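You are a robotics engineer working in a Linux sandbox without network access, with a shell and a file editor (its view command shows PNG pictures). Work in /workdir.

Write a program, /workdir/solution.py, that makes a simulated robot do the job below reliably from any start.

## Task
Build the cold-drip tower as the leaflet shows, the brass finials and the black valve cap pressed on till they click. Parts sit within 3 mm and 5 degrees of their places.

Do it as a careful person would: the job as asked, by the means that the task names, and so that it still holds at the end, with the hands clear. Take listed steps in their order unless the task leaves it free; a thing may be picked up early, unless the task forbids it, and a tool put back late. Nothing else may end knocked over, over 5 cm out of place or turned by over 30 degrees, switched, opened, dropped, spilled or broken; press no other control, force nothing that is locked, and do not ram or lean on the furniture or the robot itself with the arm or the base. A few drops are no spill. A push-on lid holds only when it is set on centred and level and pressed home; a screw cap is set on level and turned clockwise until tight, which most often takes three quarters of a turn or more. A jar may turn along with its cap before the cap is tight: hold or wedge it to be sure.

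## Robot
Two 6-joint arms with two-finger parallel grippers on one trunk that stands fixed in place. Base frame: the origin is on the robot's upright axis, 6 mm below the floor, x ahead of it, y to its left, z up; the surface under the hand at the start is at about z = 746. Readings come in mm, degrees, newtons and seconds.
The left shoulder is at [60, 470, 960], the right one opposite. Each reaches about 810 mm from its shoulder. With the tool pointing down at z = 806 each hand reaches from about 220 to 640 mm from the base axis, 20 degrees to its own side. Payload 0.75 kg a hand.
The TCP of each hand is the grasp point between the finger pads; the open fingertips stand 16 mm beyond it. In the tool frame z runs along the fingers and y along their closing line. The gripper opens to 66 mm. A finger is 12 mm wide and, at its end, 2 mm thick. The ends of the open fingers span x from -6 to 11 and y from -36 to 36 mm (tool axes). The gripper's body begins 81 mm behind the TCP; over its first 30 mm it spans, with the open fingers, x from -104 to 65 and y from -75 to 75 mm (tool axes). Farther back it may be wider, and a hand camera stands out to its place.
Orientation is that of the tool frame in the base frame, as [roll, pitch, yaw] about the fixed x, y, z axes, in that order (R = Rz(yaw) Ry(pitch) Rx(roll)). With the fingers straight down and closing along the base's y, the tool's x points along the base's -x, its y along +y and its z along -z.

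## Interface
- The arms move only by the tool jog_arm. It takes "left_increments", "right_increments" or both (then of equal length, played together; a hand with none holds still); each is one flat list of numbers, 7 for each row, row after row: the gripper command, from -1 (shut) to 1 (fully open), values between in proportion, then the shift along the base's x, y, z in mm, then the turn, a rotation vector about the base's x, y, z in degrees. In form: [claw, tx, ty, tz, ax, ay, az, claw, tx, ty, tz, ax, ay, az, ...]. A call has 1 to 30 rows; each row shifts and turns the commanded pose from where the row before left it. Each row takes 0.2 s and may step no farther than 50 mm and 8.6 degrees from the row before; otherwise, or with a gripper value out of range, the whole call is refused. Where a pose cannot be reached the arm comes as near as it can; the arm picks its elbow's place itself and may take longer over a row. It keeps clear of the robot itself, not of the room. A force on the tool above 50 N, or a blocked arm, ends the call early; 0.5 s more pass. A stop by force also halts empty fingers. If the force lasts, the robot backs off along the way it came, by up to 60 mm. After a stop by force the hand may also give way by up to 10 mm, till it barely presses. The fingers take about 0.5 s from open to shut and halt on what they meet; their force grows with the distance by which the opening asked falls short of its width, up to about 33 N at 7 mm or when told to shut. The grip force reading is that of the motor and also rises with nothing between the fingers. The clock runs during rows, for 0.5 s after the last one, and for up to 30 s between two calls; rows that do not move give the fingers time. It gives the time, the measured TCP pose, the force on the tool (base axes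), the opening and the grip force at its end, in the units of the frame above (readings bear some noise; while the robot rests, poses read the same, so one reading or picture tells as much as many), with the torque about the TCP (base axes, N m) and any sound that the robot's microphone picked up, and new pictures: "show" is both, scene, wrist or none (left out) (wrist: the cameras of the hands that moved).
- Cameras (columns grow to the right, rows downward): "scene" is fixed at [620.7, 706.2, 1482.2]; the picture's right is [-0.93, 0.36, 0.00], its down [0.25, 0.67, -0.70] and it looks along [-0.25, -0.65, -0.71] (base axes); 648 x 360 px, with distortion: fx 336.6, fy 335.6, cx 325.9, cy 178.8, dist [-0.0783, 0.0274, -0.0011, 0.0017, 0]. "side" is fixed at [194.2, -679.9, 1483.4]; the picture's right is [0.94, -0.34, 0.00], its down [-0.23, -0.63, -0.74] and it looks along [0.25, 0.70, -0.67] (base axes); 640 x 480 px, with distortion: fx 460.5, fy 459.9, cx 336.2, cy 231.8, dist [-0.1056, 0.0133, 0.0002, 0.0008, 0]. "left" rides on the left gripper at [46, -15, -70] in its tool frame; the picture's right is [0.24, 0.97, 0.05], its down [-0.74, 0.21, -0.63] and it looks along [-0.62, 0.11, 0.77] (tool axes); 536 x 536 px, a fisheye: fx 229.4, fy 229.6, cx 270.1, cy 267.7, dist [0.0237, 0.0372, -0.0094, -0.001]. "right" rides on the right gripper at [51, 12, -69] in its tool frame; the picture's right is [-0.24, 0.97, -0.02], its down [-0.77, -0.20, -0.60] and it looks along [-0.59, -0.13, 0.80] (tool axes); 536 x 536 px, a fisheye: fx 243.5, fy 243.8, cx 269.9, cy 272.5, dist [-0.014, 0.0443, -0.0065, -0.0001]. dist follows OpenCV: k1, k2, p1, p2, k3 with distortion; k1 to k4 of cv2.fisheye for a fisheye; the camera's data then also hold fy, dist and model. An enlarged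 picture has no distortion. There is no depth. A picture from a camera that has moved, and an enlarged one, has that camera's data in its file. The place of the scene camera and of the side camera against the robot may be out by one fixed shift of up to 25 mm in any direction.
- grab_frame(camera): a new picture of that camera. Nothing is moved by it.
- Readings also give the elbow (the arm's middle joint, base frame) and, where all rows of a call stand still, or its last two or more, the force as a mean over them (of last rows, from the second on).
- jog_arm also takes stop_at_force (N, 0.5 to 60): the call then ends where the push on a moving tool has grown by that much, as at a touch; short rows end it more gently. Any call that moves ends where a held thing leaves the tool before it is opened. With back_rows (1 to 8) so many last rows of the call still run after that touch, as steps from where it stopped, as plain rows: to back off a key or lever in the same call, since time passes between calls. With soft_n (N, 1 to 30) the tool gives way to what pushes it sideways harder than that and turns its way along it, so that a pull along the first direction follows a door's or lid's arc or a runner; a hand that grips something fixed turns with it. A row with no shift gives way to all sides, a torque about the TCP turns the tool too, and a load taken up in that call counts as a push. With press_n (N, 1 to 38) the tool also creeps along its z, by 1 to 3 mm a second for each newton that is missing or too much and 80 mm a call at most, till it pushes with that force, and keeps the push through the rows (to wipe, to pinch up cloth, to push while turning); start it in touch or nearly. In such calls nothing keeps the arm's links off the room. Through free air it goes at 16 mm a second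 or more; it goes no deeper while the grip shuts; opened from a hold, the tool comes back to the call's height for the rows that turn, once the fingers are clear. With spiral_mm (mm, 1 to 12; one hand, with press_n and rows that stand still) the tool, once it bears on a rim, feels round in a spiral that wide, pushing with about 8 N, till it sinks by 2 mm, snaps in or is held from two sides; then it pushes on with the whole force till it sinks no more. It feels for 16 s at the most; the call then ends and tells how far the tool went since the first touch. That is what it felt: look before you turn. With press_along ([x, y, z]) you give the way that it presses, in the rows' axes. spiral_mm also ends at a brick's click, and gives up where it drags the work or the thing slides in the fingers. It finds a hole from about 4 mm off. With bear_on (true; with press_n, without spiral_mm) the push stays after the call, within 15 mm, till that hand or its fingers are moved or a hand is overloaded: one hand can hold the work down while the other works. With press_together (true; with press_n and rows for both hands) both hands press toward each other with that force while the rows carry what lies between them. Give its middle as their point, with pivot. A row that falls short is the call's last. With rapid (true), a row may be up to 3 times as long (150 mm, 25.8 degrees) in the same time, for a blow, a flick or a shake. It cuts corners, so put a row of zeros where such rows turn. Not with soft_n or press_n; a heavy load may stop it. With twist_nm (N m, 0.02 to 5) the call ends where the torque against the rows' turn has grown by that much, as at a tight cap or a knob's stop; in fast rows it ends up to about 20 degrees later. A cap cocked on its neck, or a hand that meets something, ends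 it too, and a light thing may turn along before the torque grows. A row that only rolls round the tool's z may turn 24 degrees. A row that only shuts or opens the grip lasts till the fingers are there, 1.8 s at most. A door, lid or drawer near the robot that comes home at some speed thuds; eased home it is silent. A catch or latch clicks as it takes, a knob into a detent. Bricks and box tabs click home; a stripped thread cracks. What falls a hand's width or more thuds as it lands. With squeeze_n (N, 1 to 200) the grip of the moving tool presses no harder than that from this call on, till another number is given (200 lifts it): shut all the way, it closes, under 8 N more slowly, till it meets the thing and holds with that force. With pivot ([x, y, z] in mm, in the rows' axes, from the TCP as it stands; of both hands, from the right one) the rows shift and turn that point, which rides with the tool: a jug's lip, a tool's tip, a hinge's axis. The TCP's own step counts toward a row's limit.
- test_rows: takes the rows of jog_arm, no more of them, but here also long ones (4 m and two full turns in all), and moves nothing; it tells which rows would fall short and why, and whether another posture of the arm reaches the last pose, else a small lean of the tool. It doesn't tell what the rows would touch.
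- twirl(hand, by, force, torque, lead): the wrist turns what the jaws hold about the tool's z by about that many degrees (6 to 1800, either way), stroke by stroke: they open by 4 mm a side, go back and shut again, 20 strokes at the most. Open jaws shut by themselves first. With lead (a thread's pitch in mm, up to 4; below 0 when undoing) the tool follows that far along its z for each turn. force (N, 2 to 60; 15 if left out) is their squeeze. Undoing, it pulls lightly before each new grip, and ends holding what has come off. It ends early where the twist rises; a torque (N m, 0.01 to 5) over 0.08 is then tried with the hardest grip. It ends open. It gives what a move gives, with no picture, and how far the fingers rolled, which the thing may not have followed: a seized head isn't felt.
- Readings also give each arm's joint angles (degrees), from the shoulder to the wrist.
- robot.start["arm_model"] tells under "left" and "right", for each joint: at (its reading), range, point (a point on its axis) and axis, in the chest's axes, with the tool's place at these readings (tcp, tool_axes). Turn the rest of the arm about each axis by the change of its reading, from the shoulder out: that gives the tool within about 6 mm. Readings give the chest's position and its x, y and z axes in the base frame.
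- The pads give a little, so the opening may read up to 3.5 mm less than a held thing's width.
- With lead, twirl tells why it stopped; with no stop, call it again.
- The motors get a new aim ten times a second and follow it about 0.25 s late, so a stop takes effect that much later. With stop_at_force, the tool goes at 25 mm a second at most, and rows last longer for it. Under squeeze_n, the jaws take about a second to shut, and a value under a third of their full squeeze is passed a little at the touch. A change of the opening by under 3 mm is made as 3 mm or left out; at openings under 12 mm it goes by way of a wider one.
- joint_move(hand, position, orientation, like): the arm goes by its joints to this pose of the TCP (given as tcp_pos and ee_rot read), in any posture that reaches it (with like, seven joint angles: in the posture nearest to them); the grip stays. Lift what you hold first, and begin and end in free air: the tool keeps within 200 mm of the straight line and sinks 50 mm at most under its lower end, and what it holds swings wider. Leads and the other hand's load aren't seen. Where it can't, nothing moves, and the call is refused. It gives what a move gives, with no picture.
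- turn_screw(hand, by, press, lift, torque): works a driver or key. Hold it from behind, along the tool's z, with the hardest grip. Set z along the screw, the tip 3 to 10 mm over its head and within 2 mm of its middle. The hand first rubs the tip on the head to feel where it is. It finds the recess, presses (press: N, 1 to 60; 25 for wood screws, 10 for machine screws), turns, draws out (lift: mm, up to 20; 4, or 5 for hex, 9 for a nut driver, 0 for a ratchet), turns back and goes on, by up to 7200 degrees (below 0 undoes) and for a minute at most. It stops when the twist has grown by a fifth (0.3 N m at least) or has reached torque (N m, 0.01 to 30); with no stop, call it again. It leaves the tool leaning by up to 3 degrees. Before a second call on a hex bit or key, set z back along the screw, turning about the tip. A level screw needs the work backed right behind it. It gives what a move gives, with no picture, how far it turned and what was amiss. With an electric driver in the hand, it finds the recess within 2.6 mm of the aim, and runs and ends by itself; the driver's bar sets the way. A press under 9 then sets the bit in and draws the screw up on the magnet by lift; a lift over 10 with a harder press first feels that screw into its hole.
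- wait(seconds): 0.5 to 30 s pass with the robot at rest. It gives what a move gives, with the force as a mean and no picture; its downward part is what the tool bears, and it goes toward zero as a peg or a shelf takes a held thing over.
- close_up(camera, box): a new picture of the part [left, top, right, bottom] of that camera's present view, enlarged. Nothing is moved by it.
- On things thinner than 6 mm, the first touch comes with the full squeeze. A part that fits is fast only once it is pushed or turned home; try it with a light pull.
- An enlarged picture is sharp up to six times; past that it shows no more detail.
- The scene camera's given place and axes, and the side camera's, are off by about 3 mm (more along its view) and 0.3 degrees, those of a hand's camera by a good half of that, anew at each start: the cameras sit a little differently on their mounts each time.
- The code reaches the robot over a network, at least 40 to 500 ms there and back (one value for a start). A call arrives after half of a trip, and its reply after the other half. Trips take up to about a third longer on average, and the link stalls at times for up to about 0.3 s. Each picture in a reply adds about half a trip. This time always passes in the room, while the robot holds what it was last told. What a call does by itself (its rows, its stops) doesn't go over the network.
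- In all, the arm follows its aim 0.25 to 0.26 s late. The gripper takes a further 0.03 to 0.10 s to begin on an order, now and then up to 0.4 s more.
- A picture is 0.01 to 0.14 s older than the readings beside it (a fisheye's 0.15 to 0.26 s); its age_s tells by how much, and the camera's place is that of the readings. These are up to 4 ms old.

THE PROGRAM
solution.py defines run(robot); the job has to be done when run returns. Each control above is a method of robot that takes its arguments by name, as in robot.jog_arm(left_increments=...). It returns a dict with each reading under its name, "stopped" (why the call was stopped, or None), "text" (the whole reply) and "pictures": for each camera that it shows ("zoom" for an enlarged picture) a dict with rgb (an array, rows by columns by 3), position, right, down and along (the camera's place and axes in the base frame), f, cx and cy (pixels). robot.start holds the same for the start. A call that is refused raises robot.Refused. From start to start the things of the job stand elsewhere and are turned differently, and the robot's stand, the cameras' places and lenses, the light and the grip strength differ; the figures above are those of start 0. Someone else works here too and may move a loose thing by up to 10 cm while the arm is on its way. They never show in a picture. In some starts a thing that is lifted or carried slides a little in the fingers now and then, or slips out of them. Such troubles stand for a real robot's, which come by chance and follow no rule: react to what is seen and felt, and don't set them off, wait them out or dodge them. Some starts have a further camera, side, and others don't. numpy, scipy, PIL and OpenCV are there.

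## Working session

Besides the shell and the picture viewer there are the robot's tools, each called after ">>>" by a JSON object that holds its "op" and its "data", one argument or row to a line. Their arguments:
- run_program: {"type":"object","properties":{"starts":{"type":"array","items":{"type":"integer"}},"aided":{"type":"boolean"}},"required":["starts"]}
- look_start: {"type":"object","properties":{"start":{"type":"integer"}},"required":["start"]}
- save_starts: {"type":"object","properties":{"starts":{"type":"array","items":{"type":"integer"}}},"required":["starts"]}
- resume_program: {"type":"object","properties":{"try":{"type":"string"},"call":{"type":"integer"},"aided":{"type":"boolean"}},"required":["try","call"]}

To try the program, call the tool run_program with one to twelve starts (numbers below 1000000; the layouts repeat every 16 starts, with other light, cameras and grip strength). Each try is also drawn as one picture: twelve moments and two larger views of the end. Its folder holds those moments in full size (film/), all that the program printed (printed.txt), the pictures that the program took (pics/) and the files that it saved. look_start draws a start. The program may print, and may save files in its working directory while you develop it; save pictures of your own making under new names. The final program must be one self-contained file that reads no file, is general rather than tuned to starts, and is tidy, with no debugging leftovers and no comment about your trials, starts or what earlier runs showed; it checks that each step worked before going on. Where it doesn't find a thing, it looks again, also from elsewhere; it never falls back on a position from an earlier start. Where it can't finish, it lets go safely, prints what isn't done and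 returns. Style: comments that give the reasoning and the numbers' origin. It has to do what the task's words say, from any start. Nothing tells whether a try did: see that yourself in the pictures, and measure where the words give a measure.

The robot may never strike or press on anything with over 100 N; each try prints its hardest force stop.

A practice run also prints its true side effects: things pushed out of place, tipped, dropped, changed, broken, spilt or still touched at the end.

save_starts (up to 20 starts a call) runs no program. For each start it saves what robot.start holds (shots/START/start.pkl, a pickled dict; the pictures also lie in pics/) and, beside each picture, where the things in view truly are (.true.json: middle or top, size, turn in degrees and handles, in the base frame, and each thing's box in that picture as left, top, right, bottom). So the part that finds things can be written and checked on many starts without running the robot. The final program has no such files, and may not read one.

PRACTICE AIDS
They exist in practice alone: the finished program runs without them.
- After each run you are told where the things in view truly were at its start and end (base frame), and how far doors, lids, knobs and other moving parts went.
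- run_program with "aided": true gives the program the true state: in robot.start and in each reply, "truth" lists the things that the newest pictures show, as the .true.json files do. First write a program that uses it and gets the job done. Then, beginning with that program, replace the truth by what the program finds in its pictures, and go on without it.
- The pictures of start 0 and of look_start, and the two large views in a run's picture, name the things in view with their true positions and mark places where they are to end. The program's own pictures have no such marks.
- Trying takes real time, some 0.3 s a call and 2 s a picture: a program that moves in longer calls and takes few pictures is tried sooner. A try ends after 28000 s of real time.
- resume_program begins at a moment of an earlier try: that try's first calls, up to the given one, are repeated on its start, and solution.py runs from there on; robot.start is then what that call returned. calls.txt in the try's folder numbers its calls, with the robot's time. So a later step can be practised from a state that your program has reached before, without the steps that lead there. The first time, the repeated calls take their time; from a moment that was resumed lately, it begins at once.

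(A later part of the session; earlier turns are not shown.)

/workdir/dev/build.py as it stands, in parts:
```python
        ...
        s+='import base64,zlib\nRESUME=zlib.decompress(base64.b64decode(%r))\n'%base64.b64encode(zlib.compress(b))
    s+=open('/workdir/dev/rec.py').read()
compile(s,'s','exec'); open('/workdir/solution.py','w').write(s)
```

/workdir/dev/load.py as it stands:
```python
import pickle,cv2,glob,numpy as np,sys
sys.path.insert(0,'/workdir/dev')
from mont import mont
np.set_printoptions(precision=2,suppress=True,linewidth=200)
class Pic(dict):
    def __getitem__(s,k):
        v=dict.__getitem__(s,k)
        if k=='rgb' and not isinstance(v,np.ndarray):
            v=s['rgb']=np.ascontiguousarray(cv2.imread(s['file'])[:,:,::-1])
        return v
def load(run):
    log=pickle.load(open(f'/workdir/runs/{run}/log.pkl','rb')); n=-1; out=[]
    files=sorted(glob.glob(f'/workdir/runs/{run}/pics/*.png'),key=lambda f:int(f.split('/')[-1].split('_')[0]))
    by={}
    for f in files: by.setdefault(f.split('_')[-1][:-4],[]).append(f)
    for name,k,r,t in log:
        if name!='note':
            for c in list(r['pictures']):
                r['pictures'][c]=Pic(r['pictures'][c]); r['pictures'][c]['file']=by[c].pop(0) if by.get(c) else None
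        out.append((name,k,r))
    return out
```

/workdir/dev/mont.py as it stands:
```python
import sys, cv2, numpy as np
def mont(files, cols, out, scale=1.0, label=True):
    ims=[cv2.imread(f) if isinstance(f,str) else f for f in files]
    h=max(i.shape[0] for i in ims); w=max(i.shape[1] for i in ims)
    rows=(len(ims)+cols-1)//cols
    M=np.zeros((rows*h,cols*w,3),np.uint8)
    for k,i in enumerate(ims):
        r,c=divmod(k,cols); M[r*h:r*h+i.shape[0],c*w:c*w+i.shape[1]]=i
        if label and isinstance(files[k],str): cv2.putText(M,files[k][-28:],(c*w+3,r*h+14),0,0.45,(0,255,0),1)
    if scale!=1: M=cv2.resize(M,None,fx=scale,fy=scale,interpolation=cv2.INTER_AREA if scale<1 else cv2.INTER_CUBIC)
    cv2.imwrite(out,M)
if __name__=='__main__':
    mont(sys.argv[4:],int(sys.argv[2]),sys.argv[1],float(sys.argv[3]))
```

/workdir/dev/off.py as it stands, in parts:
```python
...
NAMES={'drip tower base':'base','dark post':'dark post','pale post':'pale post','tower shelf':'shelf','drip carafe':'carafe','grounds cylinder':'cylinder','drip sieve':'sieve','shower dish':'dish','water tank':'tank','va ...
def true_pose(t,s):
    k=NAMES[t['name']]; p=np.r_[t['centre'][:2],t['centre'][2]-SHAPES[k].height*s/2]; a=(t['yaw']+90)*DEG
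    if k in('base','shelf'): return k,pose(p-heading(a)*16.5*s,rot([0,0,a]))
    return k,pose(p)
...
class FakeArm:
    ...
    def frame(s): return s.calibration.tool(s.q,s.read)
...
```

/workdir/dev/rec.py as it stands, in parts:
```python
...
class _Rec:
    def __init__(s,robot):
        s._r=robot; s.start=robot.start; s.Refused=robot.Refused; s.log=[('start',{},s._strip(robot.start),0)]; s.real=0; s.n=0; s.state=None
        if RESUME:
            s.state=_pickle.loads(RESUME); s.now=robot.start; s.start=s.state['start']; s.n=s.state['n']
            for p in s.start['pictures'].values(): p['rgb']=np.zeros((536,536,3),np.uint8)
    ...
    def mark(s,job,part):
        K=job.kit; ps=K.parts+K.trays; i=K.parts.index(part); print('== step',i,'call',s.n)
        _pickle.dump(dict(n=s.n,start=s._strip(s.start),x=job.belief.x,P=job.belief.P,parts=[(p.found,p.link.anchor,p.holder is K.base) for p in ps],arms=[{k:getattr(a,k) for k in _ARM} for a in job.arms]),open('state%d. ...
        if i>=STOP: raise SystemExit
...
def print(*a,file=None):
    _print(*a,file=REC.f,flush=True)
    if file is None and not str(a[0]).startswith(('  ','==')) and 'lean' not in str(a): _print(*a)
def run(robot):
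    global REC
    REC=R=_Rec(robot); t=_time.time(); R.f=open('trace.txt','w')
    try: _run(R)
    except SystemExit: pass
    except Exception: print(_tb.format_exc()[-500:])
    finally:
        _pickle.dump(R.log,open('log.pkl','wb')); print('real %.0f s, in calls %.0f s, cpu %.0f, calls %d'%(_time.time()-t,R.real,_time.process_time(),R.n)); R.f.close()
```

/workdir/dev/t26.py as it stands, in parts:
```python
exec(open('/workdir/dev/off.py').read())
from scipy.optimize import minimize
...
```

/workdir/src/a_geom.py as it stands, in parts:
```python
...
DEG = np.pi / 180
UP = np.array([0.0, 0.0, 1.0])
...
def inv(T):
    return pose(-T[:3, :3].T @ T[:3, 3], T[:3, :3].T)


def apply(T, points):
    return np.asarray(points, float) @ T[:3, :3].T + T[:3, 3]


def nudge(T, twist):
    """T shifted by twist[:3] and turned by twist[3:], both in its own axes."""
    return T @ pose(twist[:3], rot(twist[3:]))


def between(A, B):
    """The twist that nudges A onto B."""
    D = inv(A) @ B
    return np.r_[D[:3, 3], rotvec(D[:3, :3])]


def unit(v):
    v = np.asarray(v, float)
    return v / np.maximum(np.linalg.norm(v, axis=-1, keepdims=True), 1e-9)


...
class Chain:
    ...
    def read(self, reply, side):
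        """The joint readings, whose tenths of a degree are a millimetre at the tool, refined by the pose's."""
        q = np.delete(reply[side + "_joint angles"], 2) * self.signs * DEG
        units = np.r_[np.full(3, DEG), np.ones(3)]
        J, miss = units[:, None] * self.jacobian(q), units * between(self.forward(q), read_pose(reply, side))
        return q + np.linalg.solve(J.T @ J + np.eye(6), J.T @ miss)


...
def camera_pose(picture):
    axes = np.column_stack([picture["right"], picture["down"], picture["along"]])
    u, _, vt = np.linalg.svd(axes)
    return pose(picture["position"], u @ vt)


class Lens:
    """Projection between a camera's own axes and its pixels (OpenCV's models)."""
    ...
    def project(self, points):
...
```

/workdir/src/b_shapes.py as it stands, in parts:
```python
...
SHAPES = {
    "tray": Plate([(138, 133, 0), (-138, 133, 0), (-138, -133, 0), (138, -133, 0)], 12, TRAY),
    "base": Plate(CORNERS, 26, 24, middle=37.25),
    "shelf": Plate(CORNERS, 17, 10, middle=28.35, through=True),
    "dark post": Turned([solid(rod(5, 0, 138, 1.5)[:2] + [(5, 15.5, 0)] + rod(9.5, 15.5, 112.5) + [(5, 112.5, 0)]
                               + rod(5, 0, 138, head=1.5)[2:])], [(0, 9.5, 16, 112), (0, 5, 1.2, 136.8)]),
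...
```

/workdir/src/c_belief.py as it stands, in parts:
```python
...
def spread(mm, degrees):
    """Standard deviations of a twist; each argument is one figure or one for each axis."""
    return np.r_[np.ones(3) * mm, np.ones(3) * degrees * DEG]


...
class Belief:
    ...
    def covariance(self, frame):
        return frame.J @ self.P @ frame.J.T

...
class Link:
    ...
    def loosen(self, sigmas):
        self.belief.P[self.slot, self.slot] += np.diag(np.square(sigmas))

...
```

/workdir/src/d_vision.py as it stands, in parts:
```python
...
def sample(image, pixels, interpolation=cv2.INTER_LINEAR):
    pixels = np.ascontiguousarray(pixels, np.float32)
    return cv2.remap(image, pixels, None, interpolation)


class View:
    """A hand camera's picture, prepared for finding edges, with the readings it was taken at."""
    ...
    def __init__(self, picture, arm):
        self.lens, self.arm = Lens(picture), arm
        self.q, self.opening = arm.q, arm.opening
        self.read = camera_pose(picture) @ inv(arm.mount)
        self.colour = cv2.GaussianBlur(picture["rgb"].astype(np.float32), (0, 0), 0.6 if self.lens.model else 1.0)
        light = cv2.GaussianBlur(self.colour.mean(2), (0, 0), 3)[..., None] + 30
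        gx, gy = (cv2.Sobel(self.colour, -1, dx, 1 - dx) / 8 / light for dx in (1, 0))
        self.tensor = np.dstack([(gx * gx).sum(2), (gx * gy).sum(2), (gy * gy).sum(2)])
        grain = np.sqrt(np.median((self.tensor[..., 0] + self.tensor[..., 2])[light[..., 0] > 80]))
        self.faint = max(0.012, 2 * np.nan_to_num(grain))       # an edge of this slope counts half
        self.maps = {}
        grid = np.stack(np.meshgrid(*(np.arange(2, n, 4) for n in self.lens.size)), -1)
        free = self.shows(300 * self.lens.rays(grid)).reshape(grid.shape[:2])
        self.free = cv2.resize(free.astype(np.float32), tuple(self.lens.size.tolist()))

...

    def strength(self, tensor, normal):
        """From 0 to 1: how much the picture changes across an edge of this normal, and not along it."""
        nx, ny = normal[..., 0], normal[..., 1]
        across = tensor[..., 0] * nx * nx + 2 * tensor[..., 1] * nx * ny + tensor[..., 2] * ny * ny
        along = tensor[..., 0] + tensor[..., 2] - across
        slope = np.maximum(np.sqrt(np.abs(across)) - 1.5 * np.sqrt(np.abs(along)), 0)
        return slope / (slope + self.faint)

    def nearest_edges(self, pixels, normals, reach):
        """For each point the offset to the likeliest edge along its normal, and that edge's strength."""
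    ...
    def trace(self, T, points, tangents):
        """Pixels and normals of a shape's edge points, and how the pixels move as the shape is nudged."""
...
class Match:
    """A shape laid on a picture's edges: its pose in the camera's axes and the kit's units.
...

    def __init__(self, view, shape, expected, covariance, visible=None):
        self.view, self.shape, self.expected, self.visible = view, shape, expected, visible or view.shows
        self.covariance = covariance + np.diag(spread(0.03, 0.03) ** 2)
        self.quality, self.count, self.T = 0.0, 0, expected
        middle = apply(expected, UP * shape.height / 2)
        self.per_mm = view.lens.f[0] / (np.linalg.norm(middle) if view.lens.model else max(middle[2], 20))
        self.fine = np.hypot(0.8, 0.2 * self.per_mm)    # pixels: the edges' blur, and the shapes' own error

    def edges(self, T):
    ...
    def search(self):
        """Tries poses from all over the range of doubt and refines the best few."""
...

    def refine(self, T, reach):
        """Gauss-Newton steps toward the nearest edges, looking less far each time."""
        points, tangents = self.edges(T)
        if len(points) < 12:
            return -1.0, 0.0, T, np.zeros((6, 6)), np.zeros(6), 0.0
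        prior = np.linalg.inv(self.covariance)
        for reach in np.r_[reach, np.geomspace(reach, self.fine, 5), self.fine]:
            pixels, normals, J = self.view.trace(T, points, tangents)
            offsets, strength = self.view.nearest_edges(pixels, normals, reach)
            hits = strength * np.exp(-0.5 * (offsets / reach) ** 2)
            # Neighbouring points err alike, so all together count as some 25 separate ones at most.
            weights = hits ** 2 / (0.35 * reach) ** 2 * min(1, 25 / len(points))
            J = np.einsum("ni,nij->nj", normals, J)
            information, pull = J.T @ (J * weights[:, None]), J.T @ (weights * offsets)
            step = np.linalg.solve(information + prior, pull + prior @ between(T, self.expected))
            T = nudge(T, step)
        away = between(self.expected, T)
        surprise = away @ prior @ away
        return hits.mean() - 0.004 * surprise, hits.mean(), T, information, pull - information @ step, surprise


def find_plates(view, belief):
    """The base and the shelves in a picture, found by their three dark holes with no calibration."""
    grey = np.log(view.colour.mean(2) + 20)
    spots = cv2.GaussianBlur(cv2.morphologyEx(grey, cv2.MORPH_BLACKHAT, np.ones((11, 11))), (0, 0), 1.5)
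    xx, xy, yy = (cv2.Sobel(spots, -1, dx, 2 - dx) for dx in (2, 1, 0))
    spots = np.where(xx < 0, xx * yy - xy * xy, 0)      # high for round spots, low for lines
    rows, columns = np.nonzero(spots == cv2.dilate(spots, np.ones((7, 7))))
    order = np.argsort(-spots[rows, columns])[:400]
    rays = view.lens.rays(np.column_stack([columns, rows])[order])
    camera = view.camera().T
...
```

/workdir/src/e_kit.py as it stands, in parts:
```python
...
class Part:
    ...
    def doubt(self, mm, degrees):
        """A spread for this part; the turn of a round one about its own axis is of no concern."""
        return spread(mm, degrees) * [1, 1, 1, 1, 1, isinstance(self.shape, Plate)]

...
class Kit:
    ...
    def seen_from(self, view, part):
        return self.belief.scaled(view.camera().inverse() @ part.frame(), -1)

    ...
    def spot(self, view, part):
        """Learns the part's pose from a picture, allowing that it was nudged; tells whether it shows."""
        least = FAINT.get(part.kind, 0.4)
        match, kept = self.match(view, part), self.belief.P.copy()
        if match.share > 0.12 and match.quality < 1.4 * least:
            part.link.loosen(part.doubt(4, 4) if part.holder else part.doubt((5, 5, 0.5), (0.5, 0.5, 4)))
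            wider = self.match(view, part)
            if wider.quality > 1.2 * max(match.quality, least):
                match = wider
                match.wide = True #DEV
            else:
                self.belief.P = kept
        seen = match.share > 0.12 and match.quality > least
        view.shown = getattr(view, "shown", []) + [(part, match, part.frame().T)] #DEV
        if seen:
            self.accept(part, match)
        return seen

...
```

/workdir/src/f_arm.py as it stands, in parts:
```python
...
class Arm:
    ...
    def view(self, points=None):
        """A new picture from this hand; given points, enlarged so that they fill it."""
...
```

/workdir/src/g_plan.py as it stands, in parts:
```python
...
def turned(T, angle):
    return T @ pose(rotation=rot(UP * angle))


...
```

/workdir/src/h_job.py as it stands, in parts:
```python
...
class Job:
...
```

```bash
cd /workdir && sed -n '/step 2/,$p' runs/016_start13/trace.txt | head -42; python3 - <<'EOF'
import sys; sys.path.insert(0,'/workdir/dev'); from ed import sub
sub('dev/rec.py',"    if file is None and not str(a[0]).startswith(('  ','==')) and 'lean' not in str(a): _print(*a)\n","",
"    except Exception: print(_tb.format_exc()[-500:])","    except Exception as e: print(_tb.format_exc()[-600:]); _print(repr(e)[:90])",
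"print('real %.0f s, in calls %.0f s, cpu %.0f, calls %d'%(_time.time()-t,R.real,_time.process_time(),R.n))","_print('step',getattr(R,'step',0),'real %.0f'%(_time.time()-t))",
"print('== step',i,'call',s.n)","print('== step',i,'call',s.n); s.step=i","s.state=None","s.state=None; s.step=0")
EOF
```

```text
== step 2 call 92
dark post left lean 20 cost 1.0
   #97 l dark q76 s100 u0 d1.5
   #100 l dark q77 s98 u4 d0.7
  at grasp [-0.3 -0.   0.3]
  opening 16.2 of 17.6
   #106 l dark q79 s84 u0 d1.1
   #110 l base q75 s42 u0 d1.2, dark q83 s84 u0 d0.1
   #111 r base q63 s43 u1 d1.3, dark q81 s52 u5 d9.6W
  miss [ 6.9  5.2 29.7] tilt [1.6 1.5]
   #113 l base q62 s30 u0 d0.2, dark q79 s84 u4 d9.3W
   #114 r base q61 s40 u0 d0.1, dark q70 s53 u2 d5.8W
  miss [-3.3 -1.5  8.6] tilt [0.2 0.1]
  near [-0.9  0.6  1.3]
  near [0.2 0.4 2.3]
  down 9 [ 0.2 -0.5  2.3] [-0.1  0.7  3.8]
  down 5 [ 2.2 -2.5  7. ] [-4.1  5.   6.6]
  down 5 [ 2.5 -3.6  7.1] [-1.5  2.4  9.9]
stuck dark post [ 2.5 -3.6 -2.6]
   #123 l base q69 s31 u0 d0.3, dark q75 s84 u10 d5.5
   #124 r base q64 s34 u1 d0.5, dark q77 s48 u2 d6.3W
  miss [ 2.9 -3.2 -3.3] tilt [0.1 1.1]
   #126 l base q69 s32 u0 d0.4, dark q79 s84 u24 d6.2
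   #127 r base q61 s40 u1 d0.1, dark q71 s53 u2 d6.8W
  miss [ 0.4  1.1 13.2] tilt [-1.5 -0.7]
  near [-1.4 -0.7  0.9]
  near [-0.8  0.6  1.6]
  down 9 [ 0.6 -1.8  2.3] [ 2.  -0.9  7.4]
  down 5 [ 2.4 -3.7  6.9] [ 0.5 -2.6  9.8]
  down 5 [ 2.5 -3.7  7. ] [-0.8  0.9  9.2]
stuck dark post [ 2.5 -3.7 -2.6]
   #136 l base q67 s31 u0 d0.4, dark q75 s84 u12 d6.7
   #137 r base q63 s34 u0 d0.4, dark q75 s48 u2 d5.4W
  miss [ 0.2 -3.6 -3. ] tilt [1.3 1. ]
   #139 l base q65 s32 u1 d0.4, dark q80 s84 u20 d5.3
   #140 r base q62 s40 u0 d0.1, dark q75 s53 u3 d7.8W
  miss [ 3.7  1.6 11.2] tilt [-0.7  0.3]
  near [-1.2  0.9  1.5]
  near [ 1.2 -2.3  3.5]
  near [1.2 0.5 2. ]
  down 9 [-0.5  1.7  2.1] [-3.1  3.5  6.4]
  down 5 [ 2.1 -2.5  6.9] [-3.1  4.7  5.3]
```

```bash
cd /workdir && cat > dev/v.sh <<'EOF'
# v.sh RUN cols scale n1 n2 ... -> out/m.png
r=$1; c=$2; s=$3; shift 3; f=""; for n in "$@"; do f="$f /workdir/runs/$r/v$(printf %04d $n).jpg"; done; python3 /workdir/dev/mont.py /workdir/out/m.png $c $s $f
EOF
sh dev/v.sh 016_start13 2 1 110 111 113 114
```

```text
(no output)
```

View /workdir/out/m.png

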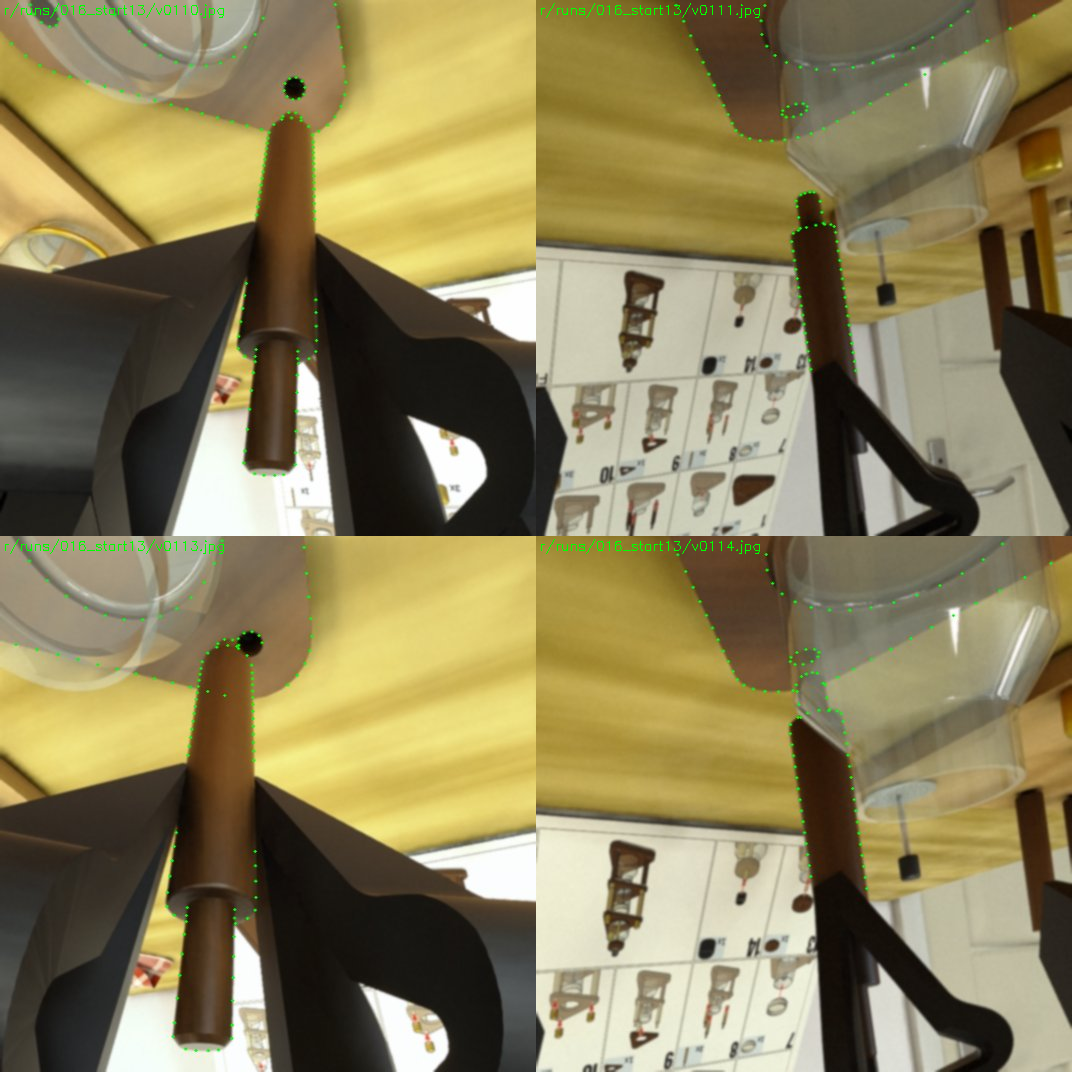

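```bash
cd /workdir && cat > dev/rp.py <<'EOF'
# job,L = restore(run,step): job state (current src) at stateN.pkl; goto(job,L,n) notes replies up to call n; getview(job,L,n)
exec(open('/workdir/dev/off.py').read())
class _R:
    class Refused(Exception): pass
    def note(s,*a): pass
    look=mark=note
REC=_R()
def restore(run_,step):
    L=[e for e in load(run_) if e[0]!='note']; d=pickle.load(open(f'/workdir/runs/{run_}/state{step}.pkl','rb'))
    r=_R(); r.start=L[0][2]; job=Job(r); K=job.kit
    for a,v in zip(job.arms,d['arms']):
        a.__dict__.update(v); a.note([e[2] for e in L[:d['n']+1] if a.side+'_tcp_pos' in e[2]][-1])
    job.belief.x,job.belief.P=d['x'],d['P']; job.n=d['n']
    for p,(f,a,h) in zip(K.parts+K.trays,d['parts']): p.found,p.link.anchor,p.holder=f,a,K.base if h else None
    return job,L
def goto(job,L,n):
    for e in L[job.n+1:n+1]:
        for a in job.arms:
            if a.side+'_increments' in e[1] or e[1].get('hand')==a.side: a.note(e[2])
    job.n=n
def getview(job,L,n):
    goto(job,L,n); a=job.arms[L[n][1]['camera']=='right']; p=list(L[n][2]['pictures'].values())[0]; a.read=camera_pose(p)@inv(a.mount); return View(p,a)
def truth_at(L,n,s):
    return [true_pose(t,s) for t in L[n][2].get('truth',[]) if t['name'] in NAMES]
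EOF
cat > dev/t27.py <<'EOF'
exec(open('/workdir/dev/rp.py').read())
job,L=restore('016_start13',2); K=job.kit; B=job.belief; s=B.scale; sd=np.sqrt(np.diag(B.P))
print('scale',s,sd[0],'table',B.table)
for a in job.arms:
    c=a.calibration; print(a.side,B.x[c.joints]/DEG,sd[c.joints]/DEG,'\n foot',B.x[c.footing.slot]/spread(1,1),sd[c.footing.slot]/spread(1,1),'\n mount',B.x[c.mount.slot]/spread(1,1),sd[c.mount.slot]/spread(1,1))
N=[]; n=0
for e in load('016_start13')[1:]:
    if e[0]!='note': n+=1
    elif e[1]=='match': N.append((n,e[2]))
for n in (110,111,113,114):
    v=getview(job,L,n); M={m[0]:m[1] for k,m in N if k==n}
    rel=inv(M['base'])@M['dark post']; tr=truth_at(L,n,s); tb=[T for k,T in tr if k=='base'][0]
    tp=min([T for k,T in tr if k=='dark post'],key=lambda T:np.linalg.norm((T-tb)[:3,3])); tb=min([turned(tb,k*120*DEG) for k in range(3)],key=lambda T:abs(between(T,K.base.frame().T)[5]))
    print(n,'post mid in base',apply(rel,UP*69),'truth',apply(inv(tb)@tp,UP*69*s)/s,'cam',inv(M['base'])[:3,3],'cam in post',inv(M['dark post'])[:3,3], 'sd',np.sqrt(np.diag(B.covariance(K.seen_from(v,K.base))))/spread(1,1))
    m=Match(v,SHAPES['base'],M['base'],np.diag(spread(5,5)**2)).search(); print('   free',m.quality,between(M['base'],m.T)/spread(1,1),inv(m.T)[:3,3])
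EOF
python3 dev/t27.py
```

```text
scale 0.9268883635126999 0.0018272177669141094 table 733.9320348020816
left [-0.9   0.33 -0.68  1.17 -3.48 -3.71  0.   -0.04 -0.1 ] [0.7  0.44 0.29 0.06 0.11 0.2  0.03 0.05 0.23] 
 foot [-1.94  1.73  1.76 -0.02  0.26 -0.05] [4.82 3.63 3.43 0.17 0.19 0.58] 
 mount [ 0.39  0.75  0.45 -0.15  0.17 -0.1 ] [0.26 0.2  0.29 0.1  0.12 0.13]
right [-1.47  0.3  -0.01  2.52  0.09 -1.18  0.   -0.05 -0.32] [0.7  0.27 0.31 0.06 0.12 0.21 0.02 0.09 0.25] 
 foot [ 1.95 -1.74  0.26  0.39 -0.21 -0.08] [4.82 3.63 3.41 0.16 0.19 0.58] 
 mount [-0.34 -1.64  0.63  0.02 -0.1   0.14] [0.28 0.21 0.3  0.11 0.14 0.13]
110 post mid in base [ 66.65  -0.56 125.56] truth [ 65.78   1.79 126.96] cam [ 18.7   55.1  204.97] cam in post [-73.37   1.85 148.48] sd [0.88 1.14 1.03 0.17 0.16 0.17]
   free 0.7079332353465396 [ 0.08 -0.08 -0.25 -0.24  0.35 -0.18] [ 17.19  54.38 205.55]
111 post mid in base [ 76.77   5.97 124.86] truth [ 65.78   1.79 126.96] cam [-187.49 -130.65  156.5 ] cam in post [ -77.39 -288.29   88.97] sd [1.05 1.43 1.04 0.19 0.17 0.19]
   free 0.6297501888285818 [ 0.54  0.22 -0.22 -0.01  0.03  0.02] [-188.16 -130.83  156.6 ]
113 post mid in base [ 55.86  -5.67 102.83] truth [ 55.11  -4.34 104.3 ] cam [  5.62  48.04 181.9 ] cam in post [-72.98   1.87 148.57] sd [0.86 1.12 1.03 0.17 0.16 0.17]
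   free 0.6280406381244064 [-0.29  0.43  0.88 -0.51  0.76 -0.52] [  3.07  46.04 181.49]
114 post mid in base [ 62.72  -1.09 102.24] truth [ 55.11  -4.34 104.3 ] cam [-187.64 -130.83  156.53] cam in post [ -73.78 -272.38  122.15] sd [1.05 1.43 1.04 0.19 0.17 0.19]
   free 0.6109987435528133 [-0.29 -0.14  0.18 -0.08  0.03  0.06] [-187.56 -130.71  156.09]
```

```bash
cd /workdir && python3 - <<'EOF'
import sys; sys.path.insert(0,'/workdir/dev'); from ed import sub
sub('src/d_vision.py',
('    def refine','def find_plates'),'''    def refine(self, T, reach):
        """Gauss-Newton steps toward the nearest edges, looking less far each time.

        Light bleeds over an edge, and a turned part is not quite round. Either would pass for a change of
        distance, so both are fitted along with the pose and then left out of what the match claims to know.
        """
        points, tangents = self.edges(T)
        if len(points) < 12:
            return -1.0, 0.0, T, np.zeros((6, 6)), np.zeros(6), 0.0
        prior, flaws = np.diag(np.r_[np.zeros(6), 1 / np.square(self.FLAWS)]), np.zeros(2)
        prior[:6, :6] = np.linalg.inv(self.covariance)
        for reach in np.r_[reach, np.geomspace(reach, self.fine, 5), self.fine]:
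            pixels, normals, J = self.view.trace(T, points, tangents)
            J = np.einsum("ni,nij->nj", normals, J)
            J = np.c_[J, -self.view.contrast(pixels, normals), (J[:, :2] * unit(points[:, :2])).sum(1)]
            pixels += normals * (J[:, 6:] @ (flaws + [self.view.bleed, 0]))[:, None]
            offsets, strength = self.view.nearest_edges(pixels, normals, reach)
            hits = strength * np.exp(-0.5 * (offsets / reach) ** 2)
            # Neighbouring points err alike, so all together count as some 25 separate ones at most.
            weights = hits ** 2 / (0.35 * reach) ** 2 * min(1, 25 / len(points))
            information = J.T @ (J * weights[:, None]) + prior
            step = np.linalg.solve(information, J.T @ (weights * offsets) + prior @ np.r_[between(T, self.expected), -flaws])
            T, flaws = nudge(T, step[:6]), flaws + step[6:]
        self.flaws = flaws #DEV
        away, prior = between(self.expected, T), prior[:6, :6]
        information, surprise = np.linalg.inv(np.linalg.inv(information)[:6, :6]) - prior, away @ prior @ away
        return hits.mean() - 0.004 * surprise, hits.mean(), T, information, prior @ away, surprise


''',
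'''    """

    def __init__(self, view, shape, expected''','''    """
    FLAWS = (0.7, 0.2)      # doubt about the bleeding of light (pixels) and about a radius (mm)

    def __init__(self, view, shape, expected''',
'    def strength(','''    def contrast(self, pixels, normals):
        """From -1 to 1: how much brighter the picture is ahead of each pixel than behind it."""
        ahead, behind = sample(self.colour, np.array([pixels + 3 * normals, pixels - 3 * normals])).mean(2) + 30
        return (ahead - behind) / (ahead + behind)

    def strength(''',
"        self.maps = {}\n        grid","        self.bleed, self.maps = 0.0, {}\n        grid")
EOF
cat > dev/t28.py <<'EOF'
# flaws of every logged match, with the pose left free
exec(open('/workdir/dev/rp.py').read())
Match.FLAWS=(2,.5); out={}
for run_ in sys.argv[1:]:
    job,L=restore(run_,1); K=job.kit; N=[]; n=0
    for e in load(run_)[1:]:
        if e[0]!='note': n+=1
        elif e[1]=='match' and n>job.n: N.append((n,e[2]))
    last=0
    for n,(kind,T,P,q,share,held) in N:
        if q<.3: continue
        if n!=last: v=getview(job,L,n); last=n
        tree=cKDTree(apply(T,P)); m=Match(v,SHAPES[kind],T,np.diag(spread(3,2)**2),lambda p:tree.query(p)[0]<1); r=m.refine(T,1.5*m.fine)
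        out.setdefault((kind,held),{}).setdefault((run_[4:],v.arm.side[0]),[]).append(np.r_[m.flaws,q,r[1],np.linalg.norm(r[2][:3,3])-np.linalg.norm(T[:3,3])])
for k,d in out.items():
    print(k)
    for kk,v in d.items(): print('   ',kk,len(v),np.mean(v,0),np.std(v,0)[:2])
EOF
python3 dev/t28.py 016_start13 016_start10 016_start0
```

```text
('carafe', False)
    ('start13', 'r') 3 [-1.42  0.26  0.58  0.63  1.39] [0.23 0.08]
    ('start13', 'l') 4 [ 0.04 -0.03  0.57  0.57 -0.04] [0.42 0.06]
    ('start10', 'r') 3 [-1.19  0.17  0.49  0.54  0.68] [0.26 0.17]
    ('start10', 'l') 6 [ 0.78 -0.08  0.44  0.49  0.36] [0.89 0.06]
    ('start0', 'r') 3 [-1.03  0.17  0.59  0.61  0.76] [0.69 0.06]
    ('start0', 'l') 4 [ 0.55 -0.1   0.47  0.53  0.52] [0.87 0.11]
('carafe', True)
    ('start13', 'r') 3 [-0.39  0.16  0.57  0.58  0.38] [0.24 0.03]
    ('start10', 'r') 5 [-0.32  0.11  0.56  0.57  0.2 ] [0.29 0.07]
    ('start0', 'r') 3 [0.44 0.06 0.61 0.61 0.15] [0.25 0.05]
('base', False)
    ('start13', 'r') 16 [-0.08  0.08  0.63  0.64 -0.8 ] [0.51 0.09]
    ('start13', 'l') 17 [ 0.38 -0.03  0.68  0.69 -0.28] [0.21 0.14]
    ('start10', 'r') 38 [ 0.82 -0.02  0.49  0.51 -0.58] [0.68 0.21]
    ('start10', 'l') 23 [0.3  0.15 0.61 0.62 0.2 ] [0.66 0.21]
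    ('start0', 'r') 16 [0.75 0.27 0.62 0.63 0.34] [0.38 0.17]
    ('start0', 'l') 17 [0.26 0.1  0.66 0.68 0.25] [0.44 0.17]
('dark post', False)
    ('start13', 'l') 2 [1.25 0.05 0.77 0.76 0.16] [0.12 0.  ]
    ('start13', 'r') 13 [0.09 0.   0.74 0.72 0.51] [0.89 0.14]
    ('start10', 'l') 9 [0.44 0.   0.68 0.69 0.15] [0.8  0.06]
    ('start10', 'r') 59 [-1.77 -0.41  0.68  0.79 -0.51] [2.33 0.25]
    ('start0', 'l') 2 [1.79 0.09 0.76 0.77 0.77] [0.19 0.01]
    ('start0', 'r') 13 [ 0.2   0.    0.59  0.59 -0.14] [0.46 0.05]
('dark post', True)
    ('start13', 'l') 14 [ 1.05  0.07  0.78  0.8  -0.05] [0.67 0.06]
    ('start10', 'l') 17 [ 0.09 -0.03  0.73  0.74 -0.18] [0.64 0.13]
    ('start0', 'l') 14 [ 1.58  0.06  0.77  0.79 -0.17] [1.39 0.13]
('shelf', False)
    ('start10', 'l') 2 [0.12 0.2  0.73 0.75 0.44] [0.02 0.01]
    ('start10', 'r') 13 [0.26 0.23 0.74 0.75 0.68] [0.04 0.03]
('shelf', True)
    ('start10', 'l') 14 [0.19 0.26 0.72 0.73 0.38] [0.07 0.03]
```

```bash
cd /workdir && sed -n '/step 5/,$p' runs/016_start10/trace.txt | head -24; cat > dev/t29.py <<'EOF'
exec(open('/workdir/dev/rp.py').read())
ims=[]
for run_,n,box in [('016_start13',111,(215,170,345,300)),('016_start13',110,(200,330,350,480))]:
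    im=cv2.imread(f'runs/{run_}/v{n:04d}.jpg'); ims.append(cv2.resize(im[box[1]:box[3],box[0]:box[2]],(536,536),interpolation=cv2.INTER_CUBIC))
ns=sorted(_g.glob('runs/016_start10/v*.jpg'))
ims+=[cv2.imread(f) for f in ns[-2:]]
mont(ims,2,'out/m.png',1)
EOF
python3 dev/t29.py
```

```text
== step 5 call 260
shelf left lean 25 cost 0.6
   #263 l shel q75 s91 u2 d2.5
   #266 l shel q70 s86 u21 d0.9
  at grasp [ 1.1 -0.3  0.5]
  opening 22.6 of 23.3
   #272 l shel q77 s55 u4 d2.5
  route shortfall 0 [49. 33.]
   #275 l base q0 s0 u0 d0.0!, dark q0 s0 u0 d0.0!, dark q0 s0 u0 d0.0!, dark q0 s0 u0 d0.0!, shel q73 s55 u0 d0.5
   #276 r base q44 s37 u1 d1.7, dark q67 s80 u4 d8.1W, dark q70 s74 u5 d8.6W, dark q63 s47 u2 d0.4, shel q73 s97 u5 d1.3
  miss [ -3.1 -11.   27.7] tilt [-1.9  0. ]
   #278 l base q0 s0 u0 d0.0!, dark q0 s0 u0 d0.0!, dark q0 s0 u0 d0.0!, dark q0 s0 u0 d0.0!, shel q73 s55 u0 d0.2
   #279 r base q36 s44 u0 d0.1!, dark q67 s70 u0 d1.2, dark q69 s65 u0 d0.1, dark q64 s45 u1 d0.4, shel q74 s96 u1 d0.2
  miss [-1.7 -1.3  9.6] tilt [0.1 0.2]
  near [0.  1.2 0.5]
  near [ 0.2  1.2 -0.1]
  near [0.  1.1 1.3]
  down 22 [1.8 0.4 3.6] [ 1.8 -1.4  4.1]
  down 22 [ 1.5 -1.3  3.7] [ 1.4 -1.2  8.2]
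stuck shelf [ 1.5 -1.3 -1.3]
   #291 l base q0 s0 u0 d0.0!, dark q0 s0 u0 d0.0!, dark q0 s0 u0 d0.0!, dark q0 s0 u0 d0.0!, shel q68 s55 u0 d0.2
   #292 r base q37 s45 u0 d0.2!, dark q64 s56 u3 d1.0, dark q68 s58 u0 d0.3, dark q62 s40 u6 d0.6, shel q75 s96 u2 d0.5
  miss [ 1.7 -0.6 -1.2] tilt [0.2 0.4]
   #294 l base q0 s0 u0 d0.0!, dark q0 s0 u0 d0.0!, dark q0 s0 u0 d0.0!, dark q0 s0 u0 d0.0!, shel q70 s55 u0 d0.2
```

View /workdir/out/m.png

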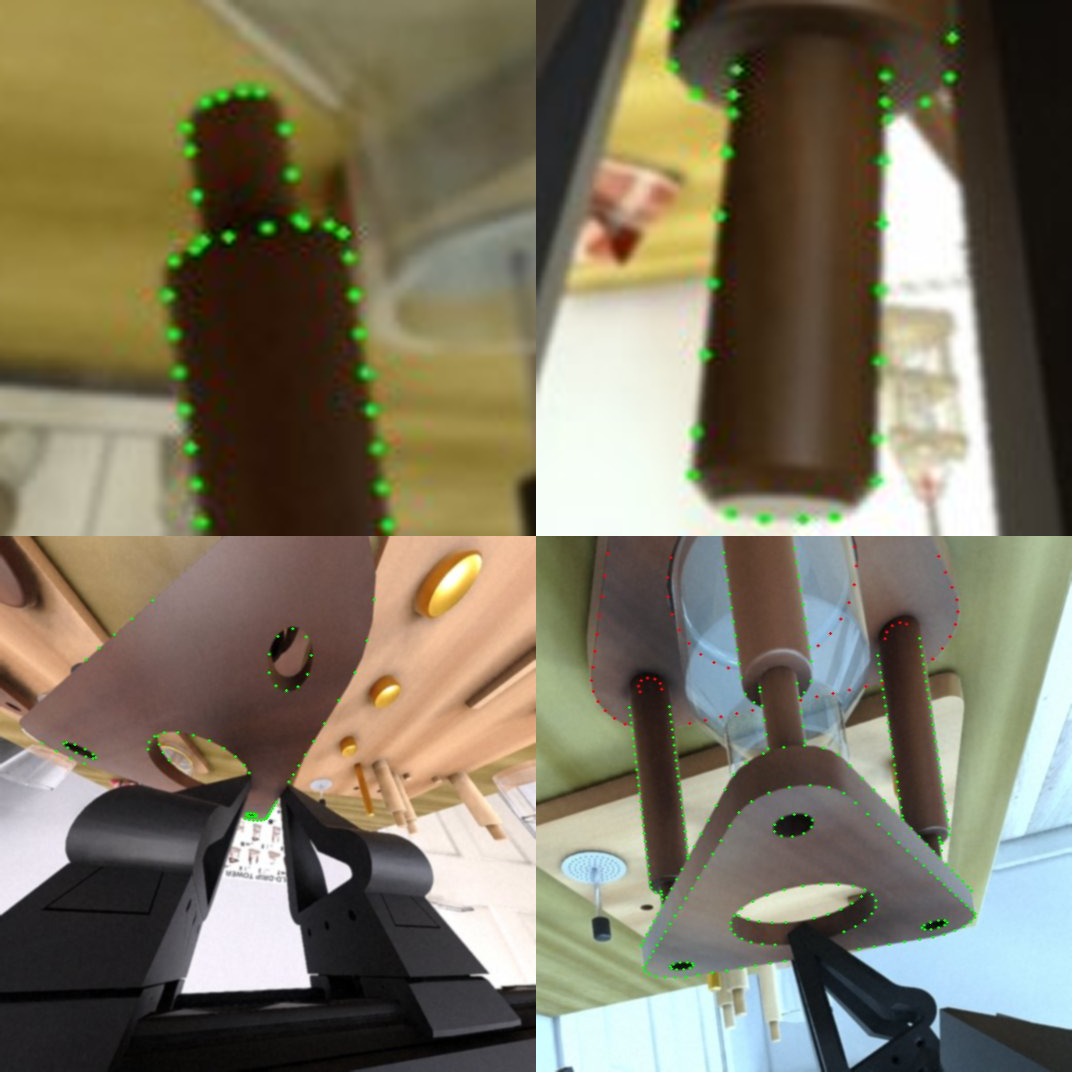

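```bash
cd /workdir && python3 - <<'EOF'
import sys; sys.path.insert(0,'/workdir/dev'); from ed import sub
sub('src/d_vision.py',"self.bleed, self.maps = 0.0, {}","self.maps = {}","(flaws + [self.view.bleed, 0])","flaws","FLAWS = (0.7, 0.2) ","FLAWS = (0.7, 0.3) ",
"and a turned part is not quite round","and a polished part's rim mirrors the room")
sub('src/e_kit.py',
"""            part.link.loosen(part.doubt(4, 4) if part.holder else part.doubt((5, 5, 0.5), (0.5, 0.5, 4)))
""","""            if part.holder in self.arms:
                part.link.loosen(part.doubt(4, 4))
            else:
                loose = part.holder or part
                loose.link.loosen(loose.doubt((5, 5, 0), (0, 0, 4)))
""","FAINT.get(part.kind, 0.4)","FAINT.get(part.kind, 0.35)")
EOF
grep -v '#' runs/016_start2/trace.txt | head -20;  grep -hv '#' runs/016_start{0,4,5}/trace.txt | grep -A3 shift | grep -v -e step -e carafe -e '^--'
cat > dev/t30.py <<'EOF'
exec(open('/workdir/dev/off.py').read())
ims=[]
for st in range(16):
    S=pickle.load(open(f'shots/{st}/start.pkl','rb')); o=[]
    g=np.stack(np.meshgrid(np.arange(950,100,-4.),np.arange(850,-850,-4.),indexing='ij'),-1); g=np.dstack([g,np.full(g.shape[:2],742)])
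    p=S['pictures']['side']; im=sample(p['rgb'],Lens(p).project(apply(inv(camera_pose(p)),g)))
    p=S['pictures']['scene']; i2=sample(p['rgb'],Lens(p).project(apply(inv(camera_pose(p)),g))); m=im.sum(2)==0; im[m]=i2[m]
    ims.append(im[:,:,::-1].copy())
mont(ims,4,'out/m.png',1)
EOF
python3 dev/t30.py
```

```text
missing [] scale 1.077
shift [-110.  -10.    0.]
  at grasp [-0.4  0.2  1.9] lean 25
  opening 23.5 of 23.4
The base slipped: stopped in row 29 (left hand): the held thing left the tool; the commanded pose is now the measured one
shift [-48.9 -20.3  -0. ]
  at grasp [-0.7 -1.2  1.5] lean 25
  opening 25.9 of 23.4
  towed [20.2 22.2  0. ] 23.2 [ 9.9 -0.1  0.2]
shift [-29.3 -21.    0. ]
  at grasp [-1.1  2.3  0.8] lean 25
  opening 23.5 of 23.4
  towed [23.3 17.9 -0. ] 23.5 [ 9.2 -0.1 -3.2]
shift [-22.1 -23.9  -0. ]
  at grasp [-0.3  1.7  0.5] lean 25
  opening 23.5 of 23.4
  towed [21.8 21.4 -0.1] 23.5 [-2.7 16.2  9.4]
== step 1 call 118
carafe left lean 20 cost 0.8
carafe it is not where it was 121
shift [-100.  -40.    0.]
  at grasp [0.2 0.9 0.9] lean 25
  opening 20.0 of 20.2
  towed [7.9 5.8 0.6] 19.8 [ 3.6 -1.2 -2.3]
shift [-7.5 -8.9 -0. ]
  at grasp [-0.3  0.4 -0.2]
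shift [-140.   30.    0.]
  at grasp [ 1.1 -1.4  1. ] lean 35
  opening 22.2 of 22.5
The base slipped: stopped in row 5 (right hand): the held thing left the tool; the commanded pose is now the measured one
shift [-45.5  23.8  -0. ]
  at grasp [0.3 0.6 0.5] lean 30
  opening 22.2 of 22.5
  towed [9.3 4.6 1. ] 22.2 [ 7.2 -5.6 -3.7]
shift [-13.1  -1.6   0. ]
  at grasp [-0.5 -0.2 -1.1]
shift [-50. -10.   0.]
  at grasp [-0.7 -1.4  0.6] lean 15
  opening 22.0 of 22.0
  towed [ 8.2 -7.1  0.1] 22.0 [ 6.7  4.6 -2.2]
shift [-8.7  6.2  0. ]
  at grasp [-0.2  0.2  0.3]
```

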